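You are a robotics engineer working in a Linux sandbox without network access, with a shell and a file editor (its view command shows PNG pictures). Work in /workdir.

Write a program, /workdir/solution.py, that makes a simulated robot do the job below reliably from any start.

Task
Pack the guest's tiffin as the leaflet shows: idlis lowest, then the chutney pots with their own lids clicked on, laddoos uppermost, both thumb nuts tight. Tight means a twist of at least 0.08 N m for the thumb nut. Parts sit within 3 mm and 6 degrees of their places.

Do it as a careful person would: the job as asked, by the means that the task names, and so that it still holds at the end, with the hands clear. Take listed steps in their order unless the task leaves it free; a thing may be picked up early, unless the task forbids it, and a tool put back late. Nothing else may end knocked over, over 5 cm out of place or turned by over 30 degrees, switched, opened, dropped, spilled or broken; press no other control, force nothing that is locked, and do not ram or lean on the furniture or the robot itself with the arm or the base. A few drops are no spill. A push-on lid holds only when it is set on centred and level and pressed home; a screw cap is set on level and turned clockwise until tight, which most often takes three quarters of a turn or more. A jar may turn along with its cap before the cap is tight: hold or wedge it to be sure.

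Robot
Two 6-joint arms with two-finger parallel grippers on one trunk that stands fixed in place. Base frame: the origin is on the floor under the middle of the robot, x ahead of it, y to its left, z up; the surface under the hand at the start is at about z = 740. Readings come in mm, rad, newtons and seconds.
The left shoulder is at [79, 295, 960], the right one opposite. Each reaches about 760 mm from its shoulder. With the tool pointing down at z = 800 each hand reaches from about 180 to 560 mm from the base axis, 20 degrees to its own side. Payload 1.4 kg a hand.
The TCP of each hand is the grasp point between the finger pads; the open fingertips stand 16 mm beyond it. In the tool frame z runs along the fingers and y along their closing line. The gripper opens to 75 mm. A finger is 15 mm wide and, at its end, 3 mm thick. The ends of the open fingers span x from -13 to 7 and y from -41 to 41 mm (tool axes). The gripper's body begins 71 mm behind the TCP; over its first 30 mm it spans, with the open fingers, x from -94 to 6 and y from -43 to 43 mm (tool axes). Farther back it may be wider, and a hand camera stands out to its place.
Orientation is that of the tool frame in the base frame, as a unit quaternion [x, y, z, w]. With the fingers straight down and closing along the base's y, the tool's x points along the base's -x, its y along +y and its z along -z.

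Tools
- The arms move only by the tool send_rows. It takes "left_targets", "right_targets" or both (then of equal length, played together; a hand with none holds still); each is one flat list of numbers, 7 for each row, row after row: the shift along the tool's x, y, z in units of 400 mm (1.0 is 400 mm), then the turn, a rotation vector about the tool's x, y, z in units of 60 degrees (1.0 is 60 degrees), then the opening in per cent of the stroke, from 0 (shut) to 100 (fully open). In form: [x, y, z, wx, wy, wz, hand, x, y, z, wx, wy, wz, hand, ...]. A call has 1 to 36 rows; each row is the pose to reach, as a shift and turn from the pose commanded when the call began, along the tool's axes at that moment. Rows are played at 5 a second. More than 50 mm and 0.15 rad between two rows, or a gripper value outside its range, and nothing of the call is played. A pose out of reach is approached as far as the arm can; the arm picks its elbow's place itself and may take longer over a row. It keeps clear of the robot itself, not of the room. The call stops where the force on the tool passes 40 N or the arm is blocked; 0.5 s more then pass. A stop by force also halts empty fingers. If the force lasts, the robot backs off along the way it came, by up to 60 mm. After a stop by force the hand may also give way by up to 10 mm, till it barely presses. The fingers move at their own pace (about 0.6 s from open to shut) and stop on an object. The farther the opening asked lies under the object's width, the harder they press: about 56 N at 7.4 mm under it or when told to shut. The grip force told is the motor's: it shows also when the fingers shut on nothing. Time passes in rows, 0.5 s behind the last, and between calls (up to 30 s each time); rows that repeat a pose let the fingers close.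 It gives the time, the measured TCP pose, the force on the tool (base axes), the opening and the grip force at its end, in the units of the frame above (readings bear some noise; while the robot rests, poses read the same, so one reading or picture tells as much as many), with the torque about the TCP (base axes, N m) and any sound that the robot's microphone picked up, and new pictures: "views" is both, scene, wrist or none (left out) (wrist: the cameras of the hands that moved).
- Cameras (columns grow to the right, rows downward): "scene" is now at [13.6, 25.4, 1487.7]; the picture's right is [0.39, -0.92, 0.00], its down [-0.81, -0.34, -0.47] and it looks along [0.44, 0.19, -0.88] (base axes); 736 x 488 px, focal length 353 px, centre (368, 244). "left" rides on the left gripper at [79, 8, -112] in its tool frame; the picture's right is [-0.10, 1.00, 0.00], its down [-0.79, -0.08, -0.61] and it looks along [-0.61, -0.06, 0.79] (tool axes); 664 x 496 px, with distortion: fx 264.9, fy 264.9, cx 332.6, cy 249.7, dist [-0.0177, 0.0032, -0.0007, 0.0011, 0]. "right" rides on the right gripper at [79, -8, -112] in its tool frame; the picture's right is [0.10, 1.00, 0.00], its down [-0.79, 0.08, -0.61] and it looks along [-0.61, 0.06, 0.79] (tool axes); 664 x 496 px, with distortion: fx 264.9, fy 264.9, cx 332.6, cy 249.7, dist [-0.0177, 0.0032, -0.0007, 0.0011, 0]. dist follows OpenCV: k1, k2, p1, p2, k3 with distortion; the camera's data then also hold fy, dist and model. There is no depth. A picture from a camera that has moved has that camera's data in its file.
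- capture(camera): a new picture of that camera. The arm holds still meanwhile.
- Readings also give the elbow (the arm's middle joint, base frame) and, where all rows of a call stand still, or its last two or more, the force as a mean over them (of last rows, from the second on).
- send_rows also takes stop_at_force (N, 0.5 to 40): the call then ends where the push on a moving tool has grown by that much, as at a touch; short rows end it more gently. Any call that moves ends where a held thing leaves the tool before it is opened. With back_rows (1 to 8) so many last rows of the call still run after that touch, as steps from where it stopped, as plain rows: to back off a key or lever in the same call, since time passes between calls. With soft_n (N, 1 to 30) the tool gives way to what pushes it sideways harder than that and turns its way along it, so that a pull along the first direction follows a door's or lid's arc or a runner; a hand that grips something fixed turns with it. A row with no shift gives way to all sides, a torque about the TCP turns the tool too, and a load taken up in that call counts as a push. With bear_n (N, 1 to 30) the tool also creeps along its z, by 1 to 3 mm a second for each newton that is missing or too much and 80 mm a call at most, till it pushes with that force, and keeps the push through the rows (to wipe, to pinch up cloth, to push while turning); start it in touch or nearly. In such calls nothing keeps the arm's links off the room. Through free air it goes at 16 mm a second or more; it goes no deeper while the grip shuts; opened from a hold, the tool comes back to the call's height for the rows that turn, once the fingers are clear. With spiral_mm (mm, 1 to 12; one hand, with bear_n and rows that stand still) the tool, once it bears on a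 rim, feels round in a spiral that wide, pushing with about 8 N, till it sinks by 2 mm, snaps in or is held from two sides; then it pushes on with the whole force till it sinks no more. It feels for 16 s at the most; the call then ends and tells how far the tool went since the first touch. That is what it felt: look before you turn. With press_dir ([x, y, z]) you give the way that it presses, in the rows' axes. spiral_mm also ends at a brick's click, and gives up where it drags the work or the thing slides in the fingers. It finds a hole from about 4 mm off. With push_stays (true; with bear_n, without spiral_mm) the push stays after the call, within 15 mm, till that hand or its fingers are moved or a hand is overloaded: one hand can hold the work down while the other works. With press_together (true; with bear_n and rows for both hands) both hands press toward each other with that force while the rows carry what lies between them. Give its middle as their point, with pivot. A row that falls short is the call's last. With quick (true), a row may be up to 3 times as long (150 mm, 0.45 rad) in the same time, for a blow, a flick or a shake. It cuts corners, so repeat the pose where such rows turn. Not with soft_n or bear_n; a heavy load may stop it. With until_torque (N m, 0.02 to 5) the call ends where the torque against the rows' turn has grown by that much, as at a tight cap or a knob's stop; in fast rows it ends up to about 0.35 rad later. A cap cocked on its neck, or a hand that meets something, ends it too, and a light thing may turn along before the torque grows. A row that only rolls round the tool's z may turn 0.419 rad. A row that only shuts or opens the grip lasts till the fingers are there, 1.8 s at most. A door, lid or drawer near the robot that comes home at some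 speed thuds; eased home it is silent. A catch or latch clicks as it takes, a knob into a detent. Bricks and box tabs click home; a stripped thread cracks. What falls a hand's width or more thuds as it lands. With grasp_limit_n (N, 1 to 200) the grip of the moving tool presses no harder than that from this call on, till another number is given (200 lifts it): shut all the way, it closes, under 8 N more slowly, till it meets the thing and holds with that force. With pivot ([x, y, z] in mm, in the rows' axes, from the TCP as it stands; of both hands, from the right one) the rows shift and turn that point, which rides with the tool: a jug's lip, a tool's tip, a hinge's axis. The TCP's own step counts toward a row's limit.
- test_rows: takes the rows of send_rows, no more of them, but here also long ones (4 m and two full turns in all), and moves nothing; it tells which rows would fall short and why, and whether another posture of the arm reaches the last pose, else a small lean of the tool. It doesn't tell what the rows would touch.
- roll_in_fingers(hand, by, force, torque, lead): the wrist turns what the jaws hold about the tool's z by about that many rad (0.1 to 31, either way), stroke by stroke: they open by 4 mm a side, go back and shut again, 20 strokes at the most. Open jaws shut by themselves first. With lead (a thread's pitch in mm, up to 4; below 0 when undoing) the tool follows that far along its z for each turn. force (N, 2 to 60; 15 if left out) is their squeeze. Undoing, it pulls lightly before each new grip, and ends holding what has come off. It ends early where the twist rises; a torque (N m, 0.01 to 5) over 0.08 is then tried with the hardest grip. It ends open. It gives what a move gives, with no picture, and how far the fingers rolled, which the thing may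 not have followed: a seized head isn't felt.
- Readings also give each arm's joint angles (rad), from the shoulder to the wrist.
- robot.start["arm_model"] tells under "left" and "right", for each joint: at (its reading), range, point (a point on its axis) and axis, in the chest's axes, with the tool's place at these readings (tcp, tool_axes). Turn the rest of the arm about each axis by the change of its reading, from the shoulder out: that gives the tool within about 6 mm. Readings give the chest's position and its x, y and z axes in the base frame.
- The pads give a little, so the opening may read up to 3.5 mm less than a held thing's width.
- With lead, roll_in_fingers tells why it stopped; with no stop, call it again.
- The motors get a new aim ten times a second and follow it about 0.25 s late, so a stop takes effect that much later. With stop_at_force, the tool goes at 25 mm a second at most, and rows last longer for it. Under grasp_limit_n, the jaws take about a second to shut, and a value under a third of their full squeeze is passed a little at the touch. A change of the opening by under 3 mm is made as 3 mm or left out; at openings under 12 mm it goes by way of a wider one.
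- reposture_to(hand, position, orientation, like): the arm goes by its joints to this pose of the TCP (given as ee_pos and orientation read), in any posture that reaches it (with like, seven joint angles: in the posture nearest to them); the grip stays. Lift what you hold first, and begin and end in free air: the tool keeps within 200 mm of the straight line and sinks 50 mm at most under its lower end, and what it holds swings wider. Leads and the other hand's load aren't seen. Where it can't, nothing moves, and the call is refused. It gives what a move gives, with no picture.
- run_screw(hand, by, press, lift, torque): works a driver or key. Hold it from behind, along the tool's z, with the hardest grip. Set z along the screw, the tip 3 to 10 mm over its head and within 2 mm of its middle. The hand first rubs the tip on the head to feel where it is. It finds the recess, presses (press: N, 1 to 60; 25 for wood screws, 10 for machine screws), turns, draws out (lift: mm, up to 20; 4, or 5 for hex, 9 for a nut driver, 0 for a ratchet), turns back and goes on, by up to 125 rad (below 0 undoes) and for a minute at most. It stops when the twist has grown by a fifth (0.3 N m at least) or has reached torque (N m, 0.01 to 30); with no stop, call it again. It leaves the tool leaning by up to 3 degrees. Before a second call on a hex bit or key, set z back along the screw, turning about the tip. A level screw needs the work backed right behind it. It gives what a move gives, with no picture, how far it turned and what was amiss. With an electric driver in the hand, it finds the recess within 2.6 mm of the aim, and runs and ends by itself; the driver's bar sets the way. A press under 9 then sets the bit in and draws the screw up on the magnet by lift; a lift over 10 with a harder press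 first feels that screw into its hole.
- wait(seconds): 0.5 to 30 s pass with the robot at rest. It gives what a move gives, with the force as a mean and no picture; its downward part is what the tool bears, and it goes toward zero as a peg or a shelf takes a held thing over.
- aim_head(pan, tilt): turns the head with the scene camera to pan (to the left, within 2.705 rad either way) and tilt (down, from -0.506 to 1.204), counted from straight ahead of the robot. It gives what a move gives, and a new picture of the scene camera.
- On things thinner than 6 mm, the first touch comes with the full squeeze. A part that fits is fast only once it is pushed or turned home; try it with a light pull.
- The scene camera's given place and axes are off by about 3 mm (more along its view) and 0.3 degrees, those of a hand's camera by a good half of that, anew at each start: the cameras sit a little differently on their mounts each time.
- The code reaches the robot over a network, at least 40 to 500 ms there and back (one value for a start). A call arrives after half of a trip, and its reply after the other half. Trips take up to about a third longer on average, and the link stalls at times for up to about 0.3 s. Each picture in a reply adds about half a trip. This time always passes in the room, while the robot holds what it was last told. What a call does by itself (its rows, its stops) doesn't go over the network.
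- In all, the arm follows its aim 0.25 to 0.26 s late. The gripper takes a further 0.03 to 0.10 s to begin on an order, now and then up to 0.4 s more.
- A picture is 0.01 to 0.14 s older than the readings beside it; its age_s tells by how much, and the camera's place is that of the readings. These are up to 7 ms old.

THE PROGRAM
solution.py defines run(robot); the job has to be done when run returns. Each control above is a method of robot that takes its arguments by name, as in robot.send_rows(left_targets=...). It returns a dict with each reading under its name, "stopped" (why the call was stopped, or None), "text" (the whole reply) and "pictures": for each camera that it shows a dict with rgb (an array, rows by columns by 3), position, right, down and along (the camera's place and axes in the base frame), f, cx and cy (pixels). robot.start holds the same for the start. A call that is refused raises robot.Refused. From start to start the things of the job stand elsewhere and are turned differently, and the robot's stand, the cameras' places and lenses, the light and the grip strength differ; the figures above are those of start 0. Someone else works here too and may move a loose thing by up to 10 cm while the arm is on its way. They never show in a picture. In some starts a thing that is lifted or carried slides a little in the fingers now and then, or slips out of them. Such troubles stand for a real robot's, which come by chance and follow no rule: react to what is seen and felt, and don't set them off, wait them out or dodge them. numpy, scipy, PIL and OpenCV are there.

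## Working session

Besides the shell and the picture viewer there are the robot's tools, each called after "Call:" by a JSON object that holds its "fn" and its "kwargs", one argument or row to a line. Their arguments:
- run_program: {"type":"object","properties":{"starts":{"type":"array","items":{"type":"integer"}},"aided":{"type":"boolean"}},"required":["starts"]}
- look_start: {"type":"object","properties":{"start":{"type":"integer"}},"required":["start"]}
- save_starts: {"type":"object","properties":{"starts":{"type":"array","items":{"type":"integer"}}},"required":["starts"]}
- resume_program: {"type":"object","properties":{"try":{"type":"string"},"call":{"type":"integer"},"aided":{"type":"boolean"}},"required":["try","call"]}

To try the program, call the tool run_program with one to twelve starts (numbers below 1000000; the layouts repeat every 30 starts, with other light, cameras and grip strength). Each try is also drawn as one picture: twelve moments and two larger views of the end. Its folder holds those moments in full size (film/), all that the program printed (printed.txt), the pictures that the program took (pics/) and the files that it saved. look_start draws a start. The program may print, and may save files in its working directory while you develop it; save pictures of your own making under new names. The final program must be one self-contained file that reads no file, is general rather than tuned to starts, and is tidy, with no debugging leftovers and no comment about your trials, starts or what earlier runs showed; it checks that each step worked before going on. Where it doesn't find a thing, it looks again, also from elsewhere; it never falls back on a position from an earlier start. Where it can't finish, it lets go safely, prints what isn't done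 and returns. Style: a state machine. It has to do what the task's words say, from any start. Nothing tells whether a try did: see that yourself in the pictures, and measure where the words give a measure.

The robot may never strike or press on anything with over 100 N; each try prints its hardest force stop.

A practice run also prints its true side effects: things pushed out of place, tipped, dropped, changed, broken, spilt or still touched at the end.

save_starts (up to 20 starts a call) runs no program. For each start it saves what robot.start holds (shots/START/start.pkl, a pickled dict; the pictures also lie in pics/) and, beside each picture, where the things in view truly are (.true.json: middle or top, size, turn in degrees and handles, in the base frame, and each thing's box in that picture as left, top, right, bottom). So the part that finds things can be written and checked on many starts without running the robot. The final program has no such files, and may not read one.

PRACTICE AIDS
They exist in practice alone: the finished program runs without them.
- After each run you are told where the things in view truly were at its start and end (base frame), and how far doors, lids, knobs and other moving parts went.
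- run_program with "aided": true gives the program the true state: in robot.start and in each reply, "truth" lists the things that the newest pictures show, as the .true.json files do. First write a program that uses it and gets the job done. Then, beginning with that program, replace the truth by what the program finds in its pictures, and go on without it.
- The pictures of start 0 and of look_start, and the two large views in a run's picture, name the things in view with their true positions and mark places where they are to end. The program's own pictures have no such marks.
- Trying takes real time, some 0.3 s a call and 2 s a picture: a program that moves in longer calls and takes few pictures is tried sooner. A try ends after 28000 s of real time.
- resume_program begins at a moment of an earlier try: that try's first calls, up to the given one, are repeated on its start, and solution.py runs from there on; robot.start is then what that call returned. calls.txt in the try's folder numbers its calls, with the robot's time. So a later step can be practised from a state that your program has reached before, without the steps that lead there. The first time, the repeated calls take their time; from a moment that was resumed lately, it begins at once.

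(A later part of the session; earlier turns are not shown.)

```bash
cd /workdir; cat src/07_planning.py
```

```text
# ------------------------------------------------------------------ planning

LEEWAY = 0.05           # rad that joints keep from their limits
PITCHES = np.array([0, 8, 16, 24, 32, 39, 45, 51]) * DEG
STEEP_VIEW = 32 * DEG   # the pitch up to which the hand's camera sees into the tiffin
HOVER = 45.0            # way of the fingers from the first look to the grasp
ELBOW_ROOM = 30.0       # that the frame keeps from other things
SNUG = 4                # by which the fingers open around a thing inside a tin
ROD_ROOM = 2.0          # more than from other things, as the hand cannot slide off a rod's end
BRUSHING = -1.5         # the least gap at which a finger still gets by
NUT_PLAY = 9            # by which the fingers open between two strokes
WRIST_OFFSET = 44.0     # of the roll axis from the fingertips
# The robot keeps the corners of the gripper's body and the camera ahead of its stand or above it.
CORNERS = np.array([[x, y, -62, 1] for x in (-94, 6) for y in (-43, 43)] + [[98, 0, -120, 1], [98, 0, -94, 1]], float)
KEEP_AHEAD, KEEP_ABOVE = 164.0, 945.0


@dataclass
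class Grip:
    """How a kind of part is taken."""
    height: float       # of the pinch above the part's foot
    depth: float        # of the fingertips below the pinch
    width: float        # of the part between the fingers
    gap: float          # how much wider the fingers come
    force: float
    weight: float = 0.2
    inset: float = 7.0  # of the pinch from the fingers' straight edge
    give: float = 0.0   # how far it may be set down out of level and still settle
    early: float = 0.0  # how far above its place in a tin it is let go
    short: float = 0.0  # and how much nearer the tin's middle, as it rolls outward


GRIPS = {FRAME: Grip(ROD_TOP - 28, 12, 6, 24, 200, weight=3.3), TIN: Grip(TIN_TOP - 12, 12, 3, 20, 200, weight=0.8),
         LID: Grip(KNOB_TOP - 8, 7, 2 * KNOB_RADIUS, 18, 50), HANDLE: Grip(GRIP_Z, 9, 2 * GRIP_RADIUS, 18, 50),
         IDLI: Grip(10.5, 4.5, 40, 12, 1.5, inset=4.5, give=17 * DEG, early=6, short=1.5),
         LADDOO: Grip(16, 4.5, 32, 12, 1.5, inset=5.5, give=9 * DEG, early=3, short=0.5),
         NUT: Grip(8, 5, 23, 14, 18), **{pot: Grip(21, 6, 36, 14, 14) for pot in POTS},
         **{cap: Grip(6.5, 4.5, 40, 14, 14) for cap in CAPS},
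         **{pot: Grip(CAP_SEAT + 6.5, 4.5, 40, 14, 14) for pot in CLOSED.values()}}
# Rings on which a fingertip can bear on a part to draw it along, the surest first.
DRAG_RINGS = {LID: [arc(0, LID_TOP, radius, spacing=8)[:, :3] for radius in (27, 40)],
              HANDLE: [np.array([[x, 0, STRIP_TOP] for x in (-52, 52)])],
              **{cap: [arc(0, cap.height, 1)[:, :3]] for cap in CAPS}}


def pinch_point(grip, pitch):
    """The point between the fingers at which they hold a part."""
    inset = grip.inset * (1 - 0.35 * pitch)
    return np.array([FINGER_X - inset, 0, FINGER_END - (grip.depth - inset * np.sin(pitch)) / np.cos(pitch)])


def grasps(kind):
    """Tool poses in a part's axes, by family; those of a family differ only by the part's symmetry."""
    grip = GRIPS[kind]
    if kind is TIN:
        holds = [((TIN_RADIUS - 2) * heading(a), a + side * 90 * DEG)
                 for a in np.arange(60, 121, 10) * DEG for side in (1, -1)]
    elif kind is FRAME:
        holds = [(ROD_X * heading(0), side * a) for a in np.arange(70, 111, 20) * DEG for side in (1, -1)]
    else:
        holds = [(np.zeros(3), yaw) for yaw in (np.arange(0, 180, 15) * DEG if kind is LID else [0.0])]
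    families = []
    for (point, yaw), pitch, roll in itertools.product(holds, PITCHES, (0, 20, -20, 35, -35) if kind is HANDLE else [0]):
        R = rot([roll * DEG, 0, 0]) @ tool_axes(yaw, pitch)
        families.append(symmetries(kind) @ pose(R, point + grip.height * UP - R @ pinch_point(grip, pitch_of(R))))
    return np.array(families)


def symmetries(kind):
    step = 180 if kind.skin is None else 5 if kind.food else 10
    return np.array([pose(rot_z(a), np.zeros(3)) for a in np.arange(0, 360, step) * DEG])


def pinch_of(kind, grasp):
    """The point of a part (its own axes) at which a grasp pinches it."""
    return carry(grasp, pinch_point(GRIPS[kind], pitch_of(grasp)))


def pitch_of(tool):
    return np.arccos(np.clip(-tool[..., 2, 2], -1, 1))


class Clutter:
    """All that a hand has to stay clear of."""

    FAR = 25.0

    def __init__(self, world, without=()):
        self.room = world.room
        drums = []
        for thing in world.things:
            if thing not in without and not thing.held:
                nudge = 1.5 if thing.kind.food and not thing.loose else 0.0     # which does packed food no harm
                for x, bore, radius, low, high, rounding in thing.kind.drums:
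                    foot = carry(thing.pose(), [x, 0, 0])
                    drums.append([*foot[:2], bore, radius - nudge, foot[2] + low, foot[2] + high, rounding])
        self.drums = np.array(drums).reshape(-1, 7)
        self.rods = np.array([[x, y, z] for x, y, _, radius, low, high, _ in drums if radius == ROD_RADIUS
                              for z in np.arange(high - ROD_RADIUS, low, -4)])

    def gap(self, points, table=TABLE_Z):
        """The least distance from these points to anything."""
        least = min(self.FAR, points[:, 2].min() - table, self.room.gaps(points).min())
        points = points[points[:, 2] < self.drums[:, 5].max(initial=0) + self.FAR]
        if not len(points):
            return least
        low, high = points.min(axis=0) - self.FAR, points.max(axis=0) + self.FAR
        reach = self.drums[:, 3:4]
        near = np.all((self.drums[:, :2] + reach > low[:2]) & (self.drums[:, :2] - reach < high[:2]), axis=1)
        for x, y, bore, radius, foot, top, rounding in self.drums[near & (self.drums[:, 5] > low[2])]:
            px, py, pz = points[points[:, 2] < top + least].T
            if len(px):
                r = np.hypot(px - x, py - y)
                side = np.maximum(r - radius, bore - r) + rounding
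                up = np.maximum(pz - top, foot - pz) + rounding
                outside = np.hypot(np.maximum(side, 0), np.maximum(up, 0))
                least = min(least, (outside + np.minimum(np.maximum(side, up), 0)).min() - rounding)
        return least

    def gap_at(self, tool, shape, table=TABLE_Z, enough=-np.inf):
        """The same for an arm at a pose.  The rods are so thin that they could pass between its points."""
        gap = shape.distances(tool, self.rods).min() - ROD_RADIUS - ROD_ROOM if len(self.rods) else self.FAR
        return gap if gap < enough else min(gap, self.gap(carry(tool, shape.points), table))

    def gap_along(self, poses, shape, table=TABLE_Z, enough=-np.inf):
        least = self.FAR
        for T in poses:
            least = min(least, self.gap_at(T, shape, table, enough))
            if least < enough:
                break
        return least


def straight(start, end, spacing):
    twist = twist_between(start, end)
    count = int(max(norm(twist[3:]), 100 * norm(twist[:3])) / spacing) + 1
    return np.array([nudged(start, twist * k / count) for k in range(count + 1)])


def strain(hand, poses):
    """The cost of working near the arm's limits at these poses; endless beyond them."""
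    leeway = hand.chain.leeway(hand.linkage.postures(poses)).min(axis=(0, 1))
    x, _, z, _ = np.moveaxis(poses @ CORNERS.T, -2, 0)
    room = np.minimum(np.maximum(x - KEEP_AHEAD, z - KEEP_ABOVE), 4 * (z - TABLE_Z - 7)).min(axis=(0, -1))
    cost = 3 * np.clip(1 - leeway / 0.25, 0, 1) ** 2 + 15 * np.clip(1 - room / 32, 0, 1) ** 2
    return np.where((leeway > LEEWAY) & (room > 0), cost, np.inf)


def crowding(gap):
    """The cost of passing something at this distance."""
    return np.inf if gap < BRUSHING else 12 * np.exp(-gap / 2.5)


def cheapest(costs, extra):
    """The least of costs[i] + extra(i) with its index; extra is dear to work out and never negative."""
    best = (np.inf, None)
    for i in np.argsort(costs):
        if costs[i] >= best[0] - 0.2:
            break
        best = min(best, (costs[i] + extra(i), i), key=lambda pair: pair[0])
    return best


def hover_over(tools, loose):
    """Where the fingers start their way in: along themselves, but straight down into the tiffin."""
    hovers = tools.copy()
    hovers[..., :3, 3] += 10 * UP - HOVER * (tools[..., :3, 2] if loose else -UP)
    return hovers


def best_pick(hand, clutter, thing, tools):
    """Of these tool poses, the best to come in to and to lift a thing from: cost and index."""
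    grip, hovers = GRIPS[thing.kind], hover_over(tools, thing.loose)
    shape, tops = Shape(hand, grip.width + (grip.gap if thing.loose else SNUG)), hovers.copy()
    if not thing.loose:
        tops[:, 2, 3] = tools[:, 2, 3] + rise_over(clutter, thing.pose())
    costs = strain(hand, np.array([tools, tops]))
    for other, failed in thing.failed_grasps:
        if other is hand:
            costs += 6 * (np.abs(tools[:, :3] - failed[:3]) / [0.3, 0.3, 0.3, 15] < 1).all(axis=(1, 2))
    return cheapest(costs, lambda i: crowding(clutter.gap_along(straight(tools[i], hovers[i], 20), shape, TABLE_Z - 8, BRUSHING)))


def best_place(hand, clutter, kind, tools, rise, extra=0.0):
    """Of these tool poses, the best to come straight down to from `rise` above: cost and index."""
    tops = tools.copy()
    tops[:, 2, 3] += rise
    shape = Shape(hand, GRIPS[kind].width + SNUG)
    return cheapest(strain(hand, np.array([tools, tops])) + extra,
                    lambda i: crowding(clutter.gap_at(tools[i], shape, TABLE_Z - 8, BRUSHING)))


def rise_over(clutter, place):
    """How far over its place a part must be to be clear of all around it."""
    near = norm(clutter.drums[:, :2] - place[:2, 3]) - clutter.drums[:, 3] < 100
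    return max(clutter.drums[near, 5].max(initial=TABLE_Z) + 14 - place[2, 3], 30.0)


def leanings(kind):
    """Turns about the closing line by which a part may be set down out of level."""
    leans = np.arange(-16, 17, 4) * DEG
    return leans[np.abs(leans) <= GRIPS[kind].give]


def leaned(tools, lean, foot):
    """Tool poses turned along the closing line about a part's foot (tool axes), on which it will rock back."""
    R = rot([0, -lean, 0])
    return tools @ pose(R, foot - R @ foot)


def plan_place(hand, clutter, kind, place, in_hand):
    """Cost and the part's pose for letting it go at `place` as it sits in the hand."""
    packing = place[2, 3] > TRAY_Z + 0.5
    level = shifted(place, packing * GRIPS[kind].early * UP) @ symmetries(kind) @ inverse(in_hand)
    tools = np.concatenate([leaned(level, lean, in_hand[:3, 3]) for lean in leanings(kind)])
    extra = np.repeat(np.abs(leanings(kind)) / (5 * DEG), len(level))
    extra += packing * np.maximum(pitch_of(tools) - STEEP_VIEW, 0) / (2 * DEG)
    cost, index = best_place(hand, clutter, kind, tools, rise_over(clutter, place), extra)
    return cost, None if index is None else tools[index] @ in_hand


class Transfer:
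    """How one hand can best bring one of some like things to a place."""

    def __init__(self, hand, world, things, place):
        kind, before, after = things[0].kind, Clutter(world), Clutter(world, without=things)
        families = grasps(kind)
        self.hand, self.slants = hand, pitch_of(families[:, 0]) / (20 * DEG) + 18 * np.abs(families[:, 0, 2, 1])
        self.placing = functools.cache(lambda i: plan_place(hand, after, kind, place, inverse(families[i][0]))[0])
        picks = {}

        def both_ends_cost(i):
            picks[i] = min(((*best_pick(hand, before, thing, thing.pose() @ families[i]), thing) for thing in things),
                           key=lambda pick: pick[0])
            return picks[i][0] + self.placing(i) if np.isfinite(picks[i][0]) else np.inf

        self.cost, best = cheapest(self.slants, both_ends_cost)
        self.thing = self.grasp = None      # the grasp is the tool's pose in the thing's axes
        if np.isfinite(self.cost):
            self.thing, self.grasp = picks[best][2], families[best][picks[best][1]]

    def ideal_cost(self):
        """The cost if the thing lay where this hand could take it as it likes."""
        return cheapest(self.slants, self.placing)[0]


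def lifted(hand, T, height):
    """T raised to a height, and drawn toward the shoulder as far as the arm's reach demands."""
    inward = np.r_[hand.chain.base[:2] - T[:2, 3], 0]
    poses = np.array([shifted(T, max(height - T[2, 3], 0) * UP + share * inward) for share in np.arange(0, 0.6, 0.02)])
    reached = np.isfinite(strain(hand, poses[None]))
    return poses[np.argmax(reached)] if reached.any() else T


def swing(hand, start, end, spacing=12.0):
    """The tool's way between two poses when all joints turn evenly."""
    first, last = hand.chain.solve(np.array([start, end]))
    count = int(max(norm(end[:3, 3] - start[:3, 3]), 150 * np.abs(last - first).max()) / spacing) + 1
    return np.array([start] + [hand.chain.forward(first + (last - first) * k / count) for k in range(1, count)] + [end])


def plan_route(hand, clutter, start, goal, shape):
    """Legs from start to goal, as low as they are clear; None if there is no way."""
    ends = min(clutter.gap_at(T, shape) for T in (start, goal))
    best, best_gap = None, 3.0
    for height in (0, 830, 870, 910, 935, 955, 985, 1020, 1060):
        stops = [start, lifted(hand, start, height), lifted(hand, goal, height), goal]
        if np.isnan(hand.chain.solve(np.array(stops))).any():
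            continue
        legs = [straight(*stops[:2], 12.0), swing(hand, *stops[1:3]), straight(*stops[2:], 12.0)]
        upright = min(clutter.gap_along(leg[1:-1], shape) for leg in legs[::2])
        gap = min(clutter.gap_along(legs[1], shape, enough=best_gap), upright + max(8, 18 - ends))
        if gap > best_gap and upright > min(ends, 3.0) - 3.0:
            best, best_gap = legs, gap
        if best_gap >= 17:
            break
    return best


def plan_view_of(hand, clutter, point, tried):
    """A pose from which the hand's camera looks steeply down on a point, unlike those already tried."""
    poses, costs = [], []
    for yaw, slant, way in itertools.product(np.arange(0, 360, 20) * DEG, np.array([0, 5, 12, 20, 28, 36]) * DEG,
                                             (170, 210, 250, 290, 330)):
        R = tool_axes(yaw, slant - 12 * DEG)
        eye = point + way * (np.cos(slant) * UP - np.sin(slant) * heading(yaw))
        poses.append(pose(R, eye - R @ hand.camera.local[:3, 3]))
        costs.append(slant / (4 * DEG) + way / 80 + norm(twist_between(hand.pose(), poses[-1])[:3])
                     + sum(5.0 for view in tried if view[:3, 1] @ R[:, 1] > 0.6))
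    cost, index = cheapest(costs + strain(hand, np.array([poses])), lambda i: crowding(clutter.gap_at(poses[i], hand.shape()) - 10))
    return poses[index] if np.isfinite(cost) else None


def astride(yaw, pitch):
    """The tool's pose for turning a nut whose foot is at the origin."""
    R, grip = tool_axes(yaw, pitch), GRIPS[NUT]
    return pose(R, grip.height * UP - R @ pinch_point(grip, pitch))


def plan_stroke(hand, clutter, seat):
    """The longest clockwise row of such poses by which a hand can turn a nut down to its seat."""
    shape, strokes = Shape(hand, GRIPS[NUT].width + NUT_PLAY), [[]]
    for pitch in PITCHES[:4]:
        tools = [astride(yaw, pitch) for yaw in np.arange(360, 0, -10) * DEG]
        placed = np.array([[shifted(tool, seat + height * UP) for tool in tools] for height in (0, 25)])
        clear = [cost < 2.5 and clutter.gap_at(tool, shape) > 2.5 for tool, cost in zip(placed[0], strain(hand, placed))]
        strokes += [[tool for tool, _ in run] for free, run in itertools.groupby(zip(2 * tools, 2 * clear), lambda pair: pair[1]) if free]
    return max(strokes, key=len)


def table_spots(xs, ys, yaws, floors=(TABLE_Z,)):
    return np.array([pose(rot_z(yaw), at) for *at, yaw in itertools.product(xs, ys, floors, yaws)])


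def spot_gaps(world, thing, spots):
    """For each spot, how far a thing set down there lies within the bare table, and from each other thing."""
    rim = thing.kind.bulk[thing.kind.bulk[:, 2] == 0]
    points = rim @ spots[:, :3, :3].transpose(0, 2, 1) + spots[:, None, :3, 3]
    gaps = {}
    for other in world.things:
        if other is not thing and not other.held:
            gaps[other] = np.min([norm(spots[:, :2, 3] + x * spots[:, :2, 0] - carry(other.pose(), [at, 0, 0])[:2]) - radius - reach
                                  for x, _, radius, *_ in thing.kind.drums for at, _, reach, *_ in other.kind.drums], axis=0)
    return world.room.free(points).min(axis=1), gaps


def remoteness(hands, spots):
    """The cost of working at these spots with all of these hands."""
    way = np.max([norm(spots[:, :2, 3] - hand.chain.base[:2]) for hand in hands], axis=0)
    return np.maximum(way - 400, 0) / 12 + np.maximum(310 - spots[:, 0, 3], 0) / 8


def plan_drag(hand, world, thing):
    """Cost, tool pose (in the thing's axes) and new spot for drawing a flat thing toward the middle."""
    placed, clutter, best = thing.pose(), Clutter(world, [thing]), (np.inf, None, None)
    toward = np.r_[400, hand.chain.base[1] / 2] - placed[:2, 3]
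    spots = np.array([shifted(placed, way * heading(np.arctan2(*toward[::-1]) + turn * DEG))
                      for way in (70, 40) for turn in (0, 25, -25, 50, -50)])
    free, gaps = spot_gaps(world, thing, spots)
    for spot in spots[np.min([free, *gaps.values()], axis=0) > 8][:1]:
        shift = spot[:3, 3] - placed[:3, 3]
        for rank, ring in enumerate(DRAG_RINGS.get(thing.kind, [])):
            touch = max(carry(placed, ring), key=lambda point: point @ shift)
            rolls = np.array([rot_z(roll * DEG) for roll in (0, 45, -45, 90, -90)])
            tools = np.array([pose(R, touch + 3 * np.sin(pitch) * UP - R @ SHUT_TIP) for yaw in np.arange(0, 360, 15) * DEG
                              for pitch in PITCHES[2:] for R in tool_axes(yaw, pitch) @ rolls])
            ways = np.array([[shifted(tool, by) for tool in tools] for by in (0 * UP, 35 * UP, shift)])
            cost, index = cheapest(strain(hand, ways) + pitch_of(tools) / (20 * DEG), lambda i: crowding(min(
                clutter.gap_along(ways[:, i], Shape(hand, 0), TABLE_Z - 4), Clutter(world).gap_at(tools[i], Shape(hand, 0), 0) + 6)))
            if cost + 3 * rank < best[0]:
                best = cost + 3 * rank, inverse(placed) @ tools[index], spot
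    return best


def plan_backdrop(hand, world, over):
    """A pose near `over` at which the hand's camera has the load against the bare table."""
    tools = np.array([shifted(over, way * heading(a * DEG)) for way in (110, 150) for a in range(0, 360, 20)])
    ends = tools @ hand.load.local @ np.array([[x, 0, 0, 1] for x in (-ROD_X, 0, ROD_X)]).T
    eyes = (tools @ hand.camera.local)[:, :, 3:]
    clutter = Clutter(world)

    def covered(i):
        rays = (ends[i] - eyes[i])[:3].T
        behind = [ends[i, :3].T + rays * share * (TABLE_Z + 15 - ends[i, 2, :, None]) / rays[:, 2:] for share in (0.3, 0.6, 1.0)]
        return 0.3 * (clutter.FAR - clutter.gap(np.vstack(behind), 0)) + crowding(clutter.gap_at(tools[i], hand.shape()) - 8)

    cost, index = cheapest(strain(hand, tools[None]), covered)
    return tools[index] if np.isfinite(cost) else None


# Between the rods and the wall of the lowest tin there is but one way for the hand to each idli's place (frame's axes).
TIGHT_WAYS = np.array([[pose(tool_axes(yaw * DEG, -8 * DEG), IDLI_RING * heading(angle * DEG) + z * UP) for z in (30, 200)]
                       for angle, yaw in ((210, 45), (330, 135), (90, 270))])


def plan_stand(world, hands, frame):
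    """Where the frame is to stand so that both hands reach all of it, and the things in the way there."""
    spots = np.concatenate([frame.pose() @ symmetries(FRAME),
                            table_spots(range(270, 460, 10), range(-120, 180, 10), np.arange(0, 360, 15) * DEG)])
    free, gaps = spot_gaps(world, frame, spots)
    cost = remoteness(hands, spots) + 1e3 * (free < 6)
    for x in (ROD_X + WRIST_OFFSET, -ROD_X - WRIST_OFFSET):
        cost += 3 * np.min([remoteness([hand], spots @ pose(np.eye(3), [x, 0, 0])) for hand in hands], axis=0)
    for way in TIGHT_WAYS:
        cost += np.min([np.full(len(spots), 30), *(strain(hand, spots @ way[:, None]) + 2 * (hand.side == "left") for hand in hands)], axis=0)
    cost[2:] += 2
    for other, gap in gaps.items():
        fixed = other.kind.food or other.kind is TIN
        cost += np.where(gap < ELBOW_ROOM, 1e3 if fixed else 5.0, 3 * np.clip((65 - gap) / (65 - ELBOW_ROOM), 0, 1) ** 2)
    best = np.argmin(cost)
    return spots[best], [other for other, gap in gaps.items() if gap[best] < ELBOW_ROOM]


def plan_aside(world, hands, thing, stand):
    """Free spots, best first, where these hands can take a thing up again with the fingers straight down."""
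    yaws = np.arange(0, 180, 45 if thing.kind.skin is None else 180) * DEG
    spots = table_spots(range(250, 560, 15), range(-420, 430, 15), yaws, {TABLE_Z, thing.kind.floor})
    free, gaps = spot_gaps(world, thing, spots)
    gap = np.min([*gaps.values(), norm(spots[:, :2, 3] - stand[:2, 3]) - FRAME.radius - thing.kind.radius - 25], axis=0)
    cost = remoteness(hands, spots) + 1e3 * (free < 10) + 1e3 * (gap < 20) + np.maximum(55 - gap, 0) / 6
    cost += 10 * (spots[:, 2, 3] != thing.kind.floor)
    return [spots[i] for i in np.argsort(cost)[:40:8] if cost[i] < 1e3]
```

```bash
cd /workdir; cat src/08_arm.py src/09_skills.py
```

```text
# ------------------------------------------------------------------ moving

class Setback(Exception):
    """A step did not go as planned."""


class Arm(Hand):
    """Moves one hand to true poses, and keeps the estimate up to date while it does."""

    MOST_ROWS = 36
    STRAY_PACE = 0.014      # rad a row: the readings cannot follow a faster change of the elbow's error
    USUAL_LAG = spread(0.4, 0.4, 2.0, 2.2)
    STIFFNESS = np.array([80, 80, 80, 10, 10, 10]) * 1e3    # of the joints, N mm per rad

    def __init__(self, robot, world, side):
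        super().__init__(world, robot.start, side)
        self.robot, self.reply = robot, robot.start
        self.command = self.chain.tool
        self.opening = STROKE
        self.load = None
        self.parked = False

    def pose(self):
        return self.tool.pose()

    def take(self, reply):
        self.reply = reply
        self.read(reply)
        if reply["stopped"] or "out of reach" in reply["text"]:
            self.command = self.linkage.reading
        return reply

    def play(self, commands, opening=None, **options):
        """Sends commanded poses as rows, up to the first stop."""
        self.parked = False
        self.opening = self.opening if opening is None else float(np.clip(opening, 0, STROKE))
        path = [self.command]
        for command in commands:
            twist = twist_between(path[-1], command)
            count = int(max(norm(twist[3:]) / 45, norm(twist[:3]) / 0.14)) + 1
            path += [blend(path[-1], command, (k + 1) / count) for k in range(count)]
        for first in range(1, len(path), self.MOST_ROWS):
            rows, origin = [], inverse(self.command)
            for self.command in path[first:first + self.MOST_ROWS]:
                step = origin @ self.command
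                rows += [*step[:3, 3] / 400, *rotvec(step[:3, :3]) / (60 * DEG), 100 * self.opening / STROKE]
            reply = self.take(self.robot.send_rows(**{self.side + "_targets": [float(v) for v in rows]}, **options))
            if reply["stopped"]:
                break
        return self.reply

    def reading_for(self, true):
        return self.linkage.reading_for(true @ inverse(self.tool.local))

    def lag(self):
        """How far the command is ahead of the tool, beyond what the load calls for."""
        return twist_between(self.burdened(self.linkage.reading), self.command)

    def travel(self, legs, stride=28.0, lead=np.zeros(6), **options):
        """Follows legs of true poses, easing in and out of each, with the command ahead by the twist `lead`."""
        commands = []
        for leg in legs:
            steps = np.array([twist_between(a, b) for a, b in itertools.pairwise(leg)])
            way = np.r_[0, np.cumsum(np.max([norm(steps[:, 3:]), 300 * norm(steps[:, :3]),
                                             stride * np.abs(np.diff(self.linkage.straying(leg))) / self.STRAY_PACE], axis=0))]
            if way[-1] < 0.5:
                continue
            count = int(way[-1] / stride + 2.5)
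            speeds = np.minimum(np.minimum(np.arange(count), np.arange(count)[::-1]) + 1, 3)
            for station in np.interp(np.cumsum(speeds) / speeds.sum() * way[-1], way, np.arange(len(leg))):
                index = min(int(station), len(leg) - 2)
                true = nudged(leg[index], steps[index] * (station - index))
                commands.append(nudged(self.burdened(self.reading_for(true)), lead))
        return self.play(commands + commands[-1:], **options) if commands else self.reply

    def slide(self, goal, stride=6.0, **options):
        """Goes straight and slowly to a pose nearby."""
        lead = np.clip(0.5 * self.lag(), -self.USUAL_LAG, self.USUAL_LAG)
        lead[5] = np.clip(goal[2, 3] - self.pose()[2, 3], -self.USUAL_LAG[5], self.USUAL_LAG[5])
        return self.travel([straight(self.pose(), goal, 10.0)], stride, lead, **options)

    def miss(self, goal, marks):
        """How far points on the tool lie from where they would at the goal, sideways counting most."""
        return norm((carry(self.pose(), marks) - carry(goal, marks)) * [1, 1, 0.5]).max()

    def settle(self, goal, marks, tolerance=0.5, tries=5):
        """Works off the lag of the soft joints, unless something holds the hand back."""
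        for _ in range(tries):
            if self.miss(goal, marks) < tolerance or self.lag()[3:] @ unit(goal[:3, 3] - self.pose()[:3, 3]) > 9:
                break
            twist = 0.7 * twist_between(self.pose(), goal)
            twist *= min(1.0, 6.0 / max(norm(twist[3:]), 100 * norm(twist[:3])))
            self.play([nudged(self.command, twist * share) for share in (0.5, 1.0, 1.0)])
        return self.miss(goal, marks)

    def jiggle(self, radius):
        """Circles the load, bearing down a little, so that it drops into what it has caught on."""
        middle = shifted(self.command, -1.5 * UP)
        self.play([shifted(middle, radius * heading(a * DEG)) for a in range(0, 361, 30)] + [middle, middle])

    def shape(self):
        return Shape(self, max(self.width, self.opening), self.load)

    def go(self, goal):
        """Goes to a pose by a way that is clear of everything."""
        legs = plan_route(self, Clutter(self.world), self.pose(), goal, self.shape())
        if legs is None:
            raise Setback("no clear way for the %s hand" % self.side)
        if self.travel(legs)["stopped"]:
            raise Setback("the %s hand was stopped: %s" % (self.side, self.reply["stopped"]))

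    def set_fingers(self, opening, force=200, rows=2):
        return self.play([self.command] * rows, opening, grasp_limit_n=force)

    def bearing(self, start, force, point):
        """The command that makes the soft joints bear down on a point of the tool where `start` holds them."""
        q = self.chain.solve(start)
        if np.isnan(q).any():
            return start
        _, points, axes = self.chain.frames(q)
        moments = np.sum(np.cross(carry(start, point) - points, -force * UP) * axes, axis=1)
        return self.chain.forward(q + moments / self.STIFFNESS)

    def burdened(self, command, share=1.0):
        """The same for holding up the load."""
        if self.load is None:
            return command
        return self.bearing(command, -share * GRIPS[self.load.kind].weight, self.load.local[:3, 3])

    def look(self, least=SURE):
        """Takes a picture and learns from it; gives the things that it shows."""
        picture = self.picture(self.play([self.command], views="wrist"))
        found = self.world.follow(picture, self.camera)
        if self.calibrated:
            found.update(self.world.discover(picture, self.camera, self.world.unaccounted(), least))
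        for tin in [thing for thing in found if thing.kind is TIN and isinstance(thing.parent, Thing)]:
            found.update(self.world.rummage(picture, self.camera, tin))
        return found

    def inspect(self, thing, *tried):
        """Looks down on a thing from close above, if need be from three sides; tells whether it was seen."""
        tried, middle = list(tried), self.world.tin_around(thing) or thing
        while len(tried) < 3:
            view = plan_view_of(self, Clutter(self.world), carry(middle.pose(), thing.kind.height * UP), tried)
            if view is not None:
                self.go(view)
            if thing in self.look():
                return True
            tried.append(self.pose())
        return False

    def rise(self):
        """Goes straight up until the hand and its load are clear of all around them."""
        clutter, shape = Clutter(self.world), self.shape()
        ways = np.array([shifted(self.pose(), height * UP) for height in range(20, 220, 20)])
        ways = ways[np.cumprod(np.isfinite(strain(self, ways[None]))) > 0]
        if len(ways):
            self.slide(next((T for T in ways[1:] if clutter.gap_at(T, shape) > 15), ways[-1]), 10)

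    def lower_and_open(self):
        """Lets the load go on whatever is under it."""
        self.slide(shifted(self.pose(), (TABLE_Z - self.load.pose()[2, 3]) * UP), stop_at_force=8)
        self.load = None
        self.set_fingers(self.width + 10, rows=3)
        self.rise()

    def park(self):
        """Goes high up, out of the other arm's way and the head's view."""
        if not self.parked:
            self.go(pose(tool_axes(0, 80 * DEG), self.chain.base * [1, 1, 0] + [330, 0, 1270]))
            self.parked = True


# ------------------------------------------------------------------ handling

FINGERTIPS = np.array([[0, 20, 10.0], [0, -20, 10.0]])
# Height of the underside of a part's holes above its foot.
HOLES_AT = {TIN: EAR_TOP - 3, LID: LID_TOP - 3, HANDLE: 0.0}
TIGHT = 0.15    # N m
# Where a hole is sought, in turn, if it is not where it seems: along the line of sight, across it, and turned (degrees).
PROBES = ((0, 0, 0), (1.6, 0, 0), (-1.6, 0, 0), (0.8, 1.4, 1), (-0.8, -1.4, -1), (-0.8, 1.4, -1), (0.8, -1.4, 1),
          (3.2, 0, 0), (-3.2, 0, 0))


def marks_of(kind):
    """Two points of a part that tell how well it lies."""
    x = ROD_X if kind.skin is None else 0.0
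    return np.array([[x, 0, HOLES_AT.get(kind, 0.0)], [-x, 0, HOLES_AT.get(kind, 0.0)]])


class Worker(Arm):
    """What one hand can do with the parts.  Goals are functions, as every picture moves them a little."""

    def sight(self, thing):
        """Makes sure that a thing is still where the hand is heading."""
        before = thing.pose()
        if thing not in self.look() and thing.loose and thing.exposed > 0.45:
            thing.doubted = True
            raise Setback("the %s is not to be seen" % thing.kind.name)
        moved = twist_between(before, thing.pose())
        if norm(moved[3:]) > 10 or (thing.kind.skin is None and norm(moved[:3]) > 10 * DEG):
            raise Setback("the %s has moved" % thing.kind.name)

    def grips(self, kind):
        width = GRIPS[kind].width
        return max(0.5 * width, width - 9, 1.8) < self.width < width + 6

    def load_marks(self):
        return carry(self.load.local, marks_of(self.load.kind))

    def pick(self, thing, grasp):
        kind, grip, packed = thing.kind, GRIPS[thing.kind], not thing.loose

        def goal(back):
            tool = thing.pose() @ grasp
            return shifted(tool, back * (UP if packed else -tool[:3, 2]))

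        self.set_fingers(grip.width + (SNUG if packed else grip.gap), rows=1)
        self.go(hover_over(thing.pose() @ grasp, not packed))
        self.sight(thing)
        near = kind.height - grip.height + grip.depth + 4
        self.slide(goal(near), 10)
        self.sight(thing)
        self.settle(goal(near), FINGERTIPS, 2.0)
        self.slide(goal(0))
        if self.settle(goal(0), FINGERTIPS, 1.0 if packed else 1.5) > 3:
            raise Setback("the fingers do not get down to the %s" % kind.name)
        self.set_fingers(0, grip.force, 3)
        if not self.grips(kind):
            raise Setback("the fingers missed the %s" % kind.name)
        in_hand = inverse(self.pose()) @ thing.pose()
        thing.pinch = carry(in_hand, pinch_of(kind, grasp)) * [1, 0, 1]
        self.load = thing
        thing.reset(self.tool, shifted(in_hand, thing.pinch - carry(in_hand, pinch_of(kind, grasp))), np.zeros(6))
        thing.loosen(spread(2.5, 4.0, 1.0, 1.2) if kind.skin is None else spread(0.8, 0, 0.8, 1.0), thing.pinch)
        self.play([self.burdened(self.command, share) for share in (0.5, 1.0)])
        self.slide(shifted(self.pose(), 14 * UP))
        self.watch()
        if packed:
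            self.rise()

    def watch(self, sliding=1.0):
        """Measures how the load sits in the fingers; gives all that was seen."""
        thing = self.load
        if not self.grips(thing.kind):
            raise Setback("the %s has slipped out" % thing.kind.name)
        thing.jolt(0.2 * sliding)
        for frame in self.world.of_kind(FRAME):
            frame.jolt(0.04)
        return self.look()

    def bring_over(self, base, target):
        """Carries the load over the pose target() on a base; gives the tool's pose for each height above that."""
        thing, clutter = self.load, Clutter(self.world)
        placed = plan_place(self, clutter, thing.kind, target(), thing.local)[1]
        if placed is None:
            raise Setback("the %s cannot be put in as it is held" % thing.kind.name)
        variant, planned = inverse(target()) @ placed, target()

        def goal(height):
            return shifted(target() @ variant @ inverse(thing.local), height * UP)

        self.go(goal(rise_over(clutter, planned)))
        seen, tiffin = self.watch(2.0), self.world.tiffin()
        if base and not set(tiffin) & set(seen) and not set(tiffin) & set(self.watch()):
            tiffin[0].doubted = True
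            raise Setback("the tiffin is not to be seen")
        if norm(target()[:3, 3] - planned[:3, 3]) > 10:
            return self.bring_over(base, target)
        return goal

    def probing(self, goal, ahead, across, turn):
        """A goal that is a little off, as seen from the camera."""
        def aim(height):
            tool = goal(height)
            foot = carry(tool, self.load.local[:3, 3])
            sight = unit((foot - carry(tool, self.camera.local[:3, 3])) * [1, 1, 0])
            R = rot_z(turn * DEG)
            return pose(R, foot - R @ foot + ahead * sight + across * np.cross(UP, sight)) @ tool
        return aim

    def line_up(self, goal, height, tolerance):
        """Brings the load exactly over its place."""
        if self.slide(goal(height + 1), 10)["stopped"] or self.miss(goal(height), FINGERTIPS) > 10:
            raise Setback("something is in the way of the %s" % self.load.kind.name)
        for _ in range(3):
            self.watch(0.4)
            if self.miss(goal(height), self.load_marks()) < 1.3 * tolerance:
                return
            self.settle(goal(height), self.load_marks(), tolerance, 3)

    def height_over(self, target):
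        """How far the highest mark of the load still is above its place."""
        marks = marks_of(self.load.kind)
        return (carry(self.load.pose(), marks) - carry(target(), marks))[:, 2].max()

    def let_go(self, base, wider):
        """Opens the fingers and rises clear."""
        self.play([self.burdened(self.command, share) for share in (-0.5, -1.0)])
        thing, self.load = self.load, None
        grip = GRIPS[thing.kind]
        self.set_fingers(max(self.width, grip.width) + wider, rows=3)
        thing.put_on(base)
        self.slide(shifted(self.pose(), (thing.kind.height - grip.height + grip.depth + 12) * UP))

    def set_down(self, base, target):
        """Puts the load on the table or into a tin."""
        over, grip = self.bring_over(base, target), GRIPS[self.load.kind]
        inward = unit((base.pose() - target())[:3, 3] * [1, 1, 0]) if base else np.zeros(3)

        def goal(height):
            return shifted(over(height), np.clip(height / 10, grip.short, 2.5) * inward)

        for height in (92, 44, 6) if base else (12,):
            if height + 8 < self.height_over(target):
                self.line_up(goal, height, 1.2 if height > 10 and base else 0.8 if base else 2.5)
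        self.slide(goal(0))
        self.settle(goal(-0.3), self.load_marks(), 0.8 if base else 2.0, 3)
        if base and self.height_over(target) > grip.early + 4:
            raise Setback("something is in the way of the %s" % self.load.kind.name)
        self.let_go(base, SNUG if base else 12)

    def thread(self, frame, target):
        """Lowers the load with its holes over the rods."""
        thing = self.load
        over = self.bring_over(frame, target)
        entry = carry(frame.pose(), ROD_TOP * UP)[2] - carry(target(), marks_of(thing.kind))[:, 2].mean()
        within = entry - 12
        for attempt, probe in enumerate(PROBES[:1] + PROBES):
            goal = self.probing(over, *probe)
            self.line_up(goal, entry + 4, 0.5)
            self.slide(goal(within), 2.5)
            seen = thing in self.watch()
            if self.height_over(target) < entry - 5:
                break
            if attempt % 3 == 0 and not seen:
                self.measure_aside(goal(entry + 25))
        else:
            raise Setback("the %s does not go onto the rods" % thing.kind.name)
        for height in np.linspace(within, 4, 2 + int(within / 60))[1:] if within > 10 else []:
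            self.slide(goal(height), 8)
            self.watch()
        self.slide(goal(-1), 3)
        self.watch()
        for radius in (3, 5, 7):
            if self.height_over(target) > 2.5 and not thing.doubted:
                self.jiggle(radius)
                self.watch()
        self.let_go(frame, 10)

    def measure_aside(self, over):
        """Holds the load over the bare table for a moment, where steel shows well."""
        self.slide(over, 10)
        aside = plan_backdrop(self, self.world, over)
        if aside is not None:
            self.go(aside)
            self.watch(3.0)
            self.go(over)

    def snap_on(self, pot, target):
        """Sets a lid on its pot and presses it home."""
        goal = self.bring_over(pot, target)
        for height in (30, 10):
            self.line_up(goal, height, 0.6)
        self.slide(goal(-1), 2)
        self.settle(goal(0), self.load_marks(), 0.8, 2)
        self.set_fingers(0, 28)
        start, foot = self.command, self.load_marks()[0]
        for low, high in itertools.pairwise((0, 13, 18, 23, 28, 33)):
            reply = self.play([self.bearing(start, force, foot) for force in [*np.linspace(low, high, 7)[1:], high]])
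            if "snap" in reply["text"] or reply["stopped"]:
                break
        if not reply["stopped"]:
            self.play([self.bearing(start, force, foot) for force in np.linspace(high, 0, 7)])
        if "snap" not in reply["text"]:
            self.slide(goal(35))
            raise Setback("the %s does not click on" % self.load.kind.name)
        cap = self.load
        self.let_go(pot, 5)
        self.world.join(pot, cap)

    def start_nut(self, frame, target):
        """Sets a nut on the end of its rod, where it sinks to the first turn of the thread."""
        over, self.load.turns = self.bring_over(frame, target), 0.0
        misses = []     # the heights at which it has met the rod's end tell that better than the pictures do
        for probe in PROBES + PROBES[:3]:
            goal = self.probing(over, *probe)
            self.line_up(goal, NUT_SINKS + 4, 0.5)
            self.slide(goal(-3), 2)
            for radius in (0, 3):
                if radius:
                    self.jiggle(radius)
                self.watch(0.4)
                height = self.height_over(target)
                if height < max([0.1 * NUT_SINKS, *(miss - 0.7 * NUT_SINKS for miss in misses)]):
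                    self.settle(goal(min(height, -0.5)), self.load_marks(), 0.8, 2)
                    return self.let_go(frame, NUT_PLAY)
            misses.append(min(height, NUT_SINKS + 1))
        raise Setback("the nut does not go onto its rod")

    def screw(self, nut, stroke):
        """Turns a nut, stroke by stroke, until it is tight; false if it spins without taking on its thread."""
        def poses():
            return [shifted(tool, nut.pose()[:3, 3]) for tool in stroke]

        self.set_fingers(GRIPS[NUT].width + NUT_PLAY, rows=1)
        self.go(shifted(poses()[0], 45 * UP))
        self.find_tiffin(nut)
        self.slide(shifted(poses()[0], 14 * UP), 10)
        self.settle(shifted(poses()[0], 14 * UP), FINGERTIPS, 1.5, 3)
        self.slide(poses()[0])
        stops = 0
        while nut.turns < NUT_TURNS + 3.5:
            self.look()
            self.settle(poses()[0], FINGERTIPS, 1.2, 2)
            turned, stopped = self.twist(nut, poses())
            stops = stops + 1 if stopped else 0
            if stopped and stops > 1 and nut.turns > NUT_TURNS - 1.5:
                break
            if stops > 4 or (turned < 5 * DEG and not stopped):
                raise Setback("the nut is stuck above its seat")
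            self.travel([[self.pose(), *poses()[min(round(turned / (10 * DEG)), len(stroke) - 1)::-1]]], 40)
        self.slide(shifted(self.pose(), 35 * UP))
        return stops > 1

    def twist(self, nut, poses):
        """Makes one stroke; gives its angle, and whether it ended because the twist rose to TIGHT."""
        self.set_fingers(0, 24 if nut.turns < NUT_TURNS + 1 else 45)
        if not self.grips(NUT):
            raise Setback("the fingers missed the nut")
        start = yaw_of(self.pose())
        stopped = self.travel([poses], 40, until_torque=TIGHT)["stopped"]
        turned = wrap(start - yaw_of(self.pose()) - 2.8) + 2.8
        self.set_fingers(GRIPS[NUT].width + NUT_PLAY)
        nut.turns += turned / (2 * np.pi)
        nut.local = shifted(nut.local, -np.clip(nut.local[2, 3] - NUT_SEAT, 0, LEAD * abs(turned) / (2 * np.pi)) * UP)
        nut.belief.loosen(nut, spread(0, 0, 0, 0.1))
        nut.parent.jolt(0.3)
        return turned, "torque" in (stopped or "")

    def find_tiffin(self, nut):
        """Makes sure that the tiffin still stands where the hand is heading."""
        before, tiffin = nut.pose(), self.world.tiffin()
        if not {nut, *tiffin} & set(self.look()):
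            tiffin[0].doubted = True
            raise Setback("the tiffin is not to be seen")
        if norm(nut.pose()[:3, 3] - before[:3, 3]) > 10:
            raise Setback("the tiffin has moved")

    def drag(self, thing, tool, shift):
        """Draws a flat thing over the table with the shut fingertips."""
        def goal(height):
            return shifted(thing.pose() @ tool, height * UP)

        self.set_fingers(0, 10)
        self.go(goal(35))
        self.sight(thing)
        self.slide(goal(5))
        self.settle(goal(5), [SHUT_TIP], 1.5)
        self.slide(goal(0), 2)
        lag, start = twist_between(self.reading_for(goal(0)), self.command), goal(0)
        shares = np.r_[0, 0, 0, np.linspace(0, 1, 20), 1, 1]
        forces = np.r_[3, 6, np.full(22, 8), 0]
        self.play([self.bearing(nudged(self.reading_for(shifted(start, share * shift)), lag), force, SHUT_TIP)
                   for share, force in zip(shares, forces)])
        thing.local = shifted(thing.local, shift)
        thing.jolt(2.0)
        self.slide(shifted(self.pose(), 40 * UP))
        self.look()
```

```bash
cd /workdir; cat src/10_job.py
```

```text
# ------------------------------------------------------------------ the job

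PATIENCE = 8        # setbacks that one step may take, and as many detours
DETOUR_COST = 6.0   # of setting a thing down on the way to take it better


@dataclass(eq=False)
class Step:
    """One picture of the leaflet: a part goes to `place`, in the axes of the part that `base` brought."""
    kind: Kind
    base: "Step" = None
    place: np.ndarray = None
    thing: Thing = None
    done: bool = False
    setbacks: int = 0
    detours: int = 0
    retakes: int = 0

    @property
    def inside(self):
        return self.base is not None and self.base.kind is TIN

    def target(self):
        return self.place if self.base is None else self.base.thing.pose() @ self.place

    def astray(self):
        """Whether the part lies off its place, by a measure that grows milder each time it is taken up again."""
        off = self.thing.local[:3, 3] - self.place[:3, 3]
        if self.kind in (HANDLE, NUT):      # these are either on the rods, or far off
            marks = marks_of(self.kind)
            return off[2] > 4 or norm(carry(self.thing.local, marks) - carry(self.place, marks)).max() > 8
        allowed = (2.2 if self.inside else 2.8) + 0.3 * self.retakes
        return max(norm(off[:2]), abs(off[2])) > allowed or (self.kind.skin is None and tilt_of(self.thing.local) > 3 * DEG)


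def leaflet():
    steps = [frame := Step(FRAME)]

    def add(kind, base, z, radius=0.0, degrees=0):
        steps.append(Step(kind, base, pose(np.eye(3), radius * heading(degrees * DEG) + z * UP)))
        return steps[-1]

    tin = add(TIN, frame, TIN_SEAT)
    for degrees in (210, 330, 90):
        add(IDLI, tin, TIN_FLOOR, IDLI_RING, degrees)
    tin = add(TIN, frame, TIN_SEAT + TIN_PITCH)
    pots = [add(kind, tin, TIN_FLOOR, POT_RING, degrees) for kind, degrees in zip(POTS, (90, 270))]
    for kind, pot in zip(CAPS, pots):
        add(kind, pot, CAP_SEAT)
    tin = add(TIN, frame, TIN_SEAT + 2 * TIN_PITCH)
    for degrees in (45, 135, 225, 315):
        add(LADDOO, tin, TIN_FLOOR, LADDOO_RING, degrees)
    add(LID, frame, TIN_SEAT + 3 * TIN_PITCH)
    add(HANDLE, frame, NUT_SEAT - STRIP_TOP)
    for degrees in (0, 180):
        add(NUT, frame, ROD_TOP - NUT_SINKS, ROD_X, degrees)
    return steps


@dataclass
class Move:
    """Bringing one thing to a step's place, or else to a spot on the table."""
    arm: Worker
    thing: Thing
    grasp: np.ndarray
    spot: np.ndarray = None


HEAD_VIEWS = ((0.55, 0.95), (-0.15, 1.0))
# x, y, yaw and pitch (degrees) from which each hand looks over its side of the table.
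OVERVIEWS = {"left": ((400, 330, 0, 12), (380, 420, 25, 16), (330, 300, 75, 8), (330, 250, -80, 8), (400, 60, -35, 24)),
             "right": ((400, -200, 10, 12), (340, -260, -70, 8), (330, -200, 95, 8), (400, -20, 35, 24), (300, -80, 20, 0))}


class Job:
    """The state machine.  Each state is a method that does its work and returns the next state.

    survey -> choose -> fetch -> put_in -> check -> choose ... -> tighten -> finish
    choose may also lead to search, to drag, or by fetch to set_aside; a setback leads to recover.
    """

    def __init__(self, robot):
        self.robot, self.world = robot, World()
        self.arms = [Worker(robot, self.world, side) for side in SIDES]
        self.head = Head(self.world)
        self.steps = leaflet()
        first, second = self.steps[-2:]
        self.loose_nuts = [first, second, first]    # the first is tried once more when both bear
        self.arm = self.move = None

    @property
    def step(self):
        return next((step for step in self.steps if not step.done), next(iter(self.loose_nuts), None))

    def run(self):
        state = self.survey
        while state is not None:
            state = self.attempt(state)

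    def attempt(self, state):
        try:
            return state()
        except Exception as setback:
            print("Setback:", setback)
            step = self.step or self.steps[-1]
            step.setbacks += 1
            return self.recover if step.setbacks < PATIENCE + 3 else self.finish

    def use(self, arm):
        """Gets the other hand out of the way."""
        for self.arm in self.arms:
            if self.arm is not arm:
                self.arm.park()
        self.arm = arm
        return arm

    def look_from_head(self, least=SURE):
        self.use(None)
        for pan, tilt in HEAD_VIEWS:
            picture = self.head.picture(self.robot.aim_head(pan=pan, tilt=tilt))
            self.world.follow(picture, self.head.camera)
            self.world.discover(picture, self.head.camera, self.world.unaccounted(), least)
            yield picture

    def look_from_hand(self, arm, least=SURE):
        for x, y, yaw, pitch in OVERVIEWS[arm.side]:
            view = pose(tool_axes(yaw * DEG, pitch * DEG), [x, y, 960])
            if Clutter(self.world).gap_at(view, arm.shape()) > 10:
                self.use(arm).go(view)
                yield arm.look(least)

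    def supply(self):
        """The things that could serve the present step."""
        if self.step.thing in self.world.things:
            return [self.step.thing]
        used = [step.thing for step in self.steps if step.done]
        spare = [thing for thing in self.world.of_kind(self.step.kind) if thing not in used]
        return [thing for thing in spare if not thing.loose] or [thing for thing in spare if not thing.doubted]

    def ready(self):
        """Whether it is known where the frame and a part for the present step are."""
        return self.supply() and self.steps[0].thing not in self.world.unaccounted()

    def plan(self, things, place, spot=None):
        """Picks the best hand, thing and grasp for filling a place, if there is any; gives each hand's plan."""
        plans = sorted((Transfer(arm, self.world, things, place) for arm in self.arms),
                       key=lambda plan: plan.cost + 0.5 * plan.hand.parked)
        self.move = plans[0].thing and Move(plans[0].hand, plans[0].thing, plans[0].grasp, spot)
        return plans

    def put_aside(self, things, *reaches):
        """Plans to bring one of these things to a free spot in reach of a group of hands; the first groups are better."""
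        self.step.detours += 1
        thing = things[0]
        for hands in reaches:
            for spot in plan_aside(self.world, hands, thing, self.steps[0].place):
                if self.plan(things, spot, spot)[0].cost < 15:
                    return self.fetch
        cost, tool, spot, arm = min(((*plan_drag(arm, self.world, thing), arm) for arm in self.arms), key=lambda plan: plan[0])
        if tool is None:
            thing.failed_grasps.clear()
            if thing.loose and thing.kind is not FRAME:
                self.world.lose(thing)
            raise Setback("neither hand can take the %s" % thing.kind.name)
        self.move = Move(arm, thing, tool, spot)
        return self.drag

    # -------------------------------------------------------------- states

    def survey(self):
        """Finds the parts and the room, and calibrates both hands against them."""
        for arm in self.arms:
            arm.find_fingers(Picture(self.robot.start["pictures"][arm.side]))
        for picture in self.look_from_head():
            self.world.room.take_in(picture, self.head.camera.pose())
        self.world.room.work_out(self.world.things)
        for arm in self.arms[::-1]:
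            list(self.look_from_hand(arm))
        self.world.room.work_out(self.world.things)
        return self.search if self.world.unaccounted() else self.choose

    def search(self):
        """Looks again, and from elsewhere, for what is missing."""
        for least in (SURE, TRUSTED):
            for _ in itertools.chain(self.look_from_head(least), *(self.look_from_hand(arm, least) for arm in self.arms)):
                if not self.world.unaccounted():
                    return self.choose
            for thing in self.world.of_kind(self.step.kind):
                if thing.doubted and thing.loose and not self.ready():
                    self.world.lose(thing)
        if self.ready():
            return self.choose
        self.step.setbacks += 2
        raise Setback("the %s is nowhere to be seen" % self.step.kind.name)

    def choose(self):
        """Plans the next move."""
        step, self.move = self.step, None
        if step is None or max(step.setbacks, step.detours) >= PATIENCE:
            return self.finish
        if step.done:
            return self.tighten
        if not self.ready():
            return self.search
        if step.kind is FRAME:
            step.thing = self.supply()[0]
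            step.place, in_the_way = plan_stand(self.world, self.arms, step.thing)
            if in_the_way:
                return self.put_aside(in_the_way[:1], self.arms, self.arms[:1], self.arms[1:])
            if np.allclose(step.place[:3, 3], step.thing.pose()[:3, 3]):
                step.thing.align_with(step.place)
                step.done = True
                return self.choose
        plans = self.plan(self.supply(), step.target())
        if self.move and (plans[0].cost < DETOUR_COST or step.detours > 1 or not self.move.thing.loose):
            return self.fetch
        handiest = min(plans, key=Transfer.ideal_cost)
        if self.move and plans[0].cost < handiest.ideal_cost() + DETOUR_COST:
            return self.fetch
        return self.put_aside(self.supply(), [handiest.hand], self.arms)

    def drag(self):
        move = self.move
        self.use(move.arm).drag(move.thing, move.grasp, move.spot[:3, 3] - move.thing.pose()[:3, 3])
        return self.choose

    def fetch(self):
        move = self.move
        move.thing.failed_grasps.append((move.arm, move.thing.pose() @ move.grasp))
        self.use(move.arm).pick(move.thing, move.grasp)
        move.thing.failed_grasps.clear()
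        return self.put_in if move.spot is None else self.set_aside

    def set_aside(self):
        self.arm.set_down(None, lambda: self.move.spot)
        self.arm.look()
        return self.choose

    def put_in(self):
        step, arm = self.step, self.arm
        base = step.base and step.base.thing
        if step.kind in HOLES_AT:
            arm.thread(base, step.target)
        elif step.kind in CAPS:
            arm.snap_on(base, step.target)
            step.done, step.base.done = True, False     # the pot is looked at anew, as pressing may have shifted it
        elif step.kind is NUT:
            arm.start_nut(base, step.target)
        else:
            arm.set_down(base, step.target)
        step.thing = self.move.thing
        return self.check

    def check(self):
        """Looks whether the part rests at its place, and those beside it still at theirs; any other is taken up again."""
        step, arm = self.step, self.arm
        seen = step.thing in arm.look()
        arm.rise()
        mates = [other for other in self.steps if other.done and other.inside and other.base is step.base]
        for mate in mates:
            mate.thing.put_on(mate.base.thing)
        seen |= arm.inspect(step.thing)
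        if not seen and step.thing.exposed > 0.5 and step.kind not in (FRAME, HANDLE):
            self.world.lose(step.thing)
            raise Setback("the %s is not where it was put" % step.kind.name)
        if step.kind.skin is None:
            step.thing.align_with(step.place)
        step.done = True
        judged = mates + [step] * (seen and step.base is not None)
        if any(other.astray() for other in judged):
            arm.inspect(step.thing, arm.pose())
        for other in judged:
            if other.astray():
                print("Setback: the %s does not sit right" % other.kind.name)
                other.done, other.retakes, other.setbacks = False, other.retakes + 1, other.setbacks + 1
        if step.done and step.base is not None and not step.inside:
            step.thing.seat(step.place)
        return self.choose

    def tighten(self):
        step = self.step
        seat = step.target()[:3, 3] + (NUT_SEAT - step.place[2, 3]) * UP
        stroke, arm = max(((plan_stroke(arm, Clutter(self.world, [step.thing]), seat), arm) for arm in self.arms),
                          key=lambda plan: len(plan[0]))
        if len(stroke) < 3:
            raise Setback("neither hand has room to turn the nut")
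        if not self.use(arm).screw(step.thing, stroke):
            step.done = False
            raise Setback("the nut does not take on its thread")
        self.loose_nuts.remove(step)
        return self.choose

    def recover(self):
        """Gets the hand free, and finds out how things stand."""
        arm = self.arm
        if arm is None:
            return self.choose
        if arm.load is not None and arm.grips(arm.load.kind):
            arm.rise()
            arm.watch(3.0)
            spots = plan_aside(self.world, [arm], arm.load, self.steps[0].place)
            self.move = Move(arm, arm.load, None, spots[self.step.setbacks % len(spots)])
            return self.set_aside
        if arm.load is not None:
            self.world.lose(arm.load)
            arm.load = None
        arm.set_fingers(arm.width + 5 if arm.opening < arm.width - 1 else arm.opening)
        arm.rise()
        arm.look()
        if self.step.inside and self.step.thing in self.world.things and not self.step.thing.loose:
            self.step.thing.jolt(0.6)
            return self.check
        if self.move and self.move.thing in self.world.things:
            arm.inspect(self.move.thing)
        for tin in [step.thing for step in self.steps if step.kind is TIN and step.done][-1:]:
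            if self.world.missing:
                arm.inspect(tin)
        return self.search if self.world.unaccounted() else self.choose

    def finish(self):
        """Lets go of everything, clears the hands away and tells what is not done."""
        for arm in self.arms:
            try:
                if arm.load is not None and arm.grips(arm.load.kind):
                    arm.lower_and_open()
                arm.park()
            except Exception as setback:
                print("Setback:", setback)
        for step in self.steps:
            if not step.done:
                print("Not done: putting in the", step.kind.name)
        for _ in set(self.loose_nuts):
            print("Not done: tightening a thumb nut")


def run(robot):
    Job(robot).run()
```

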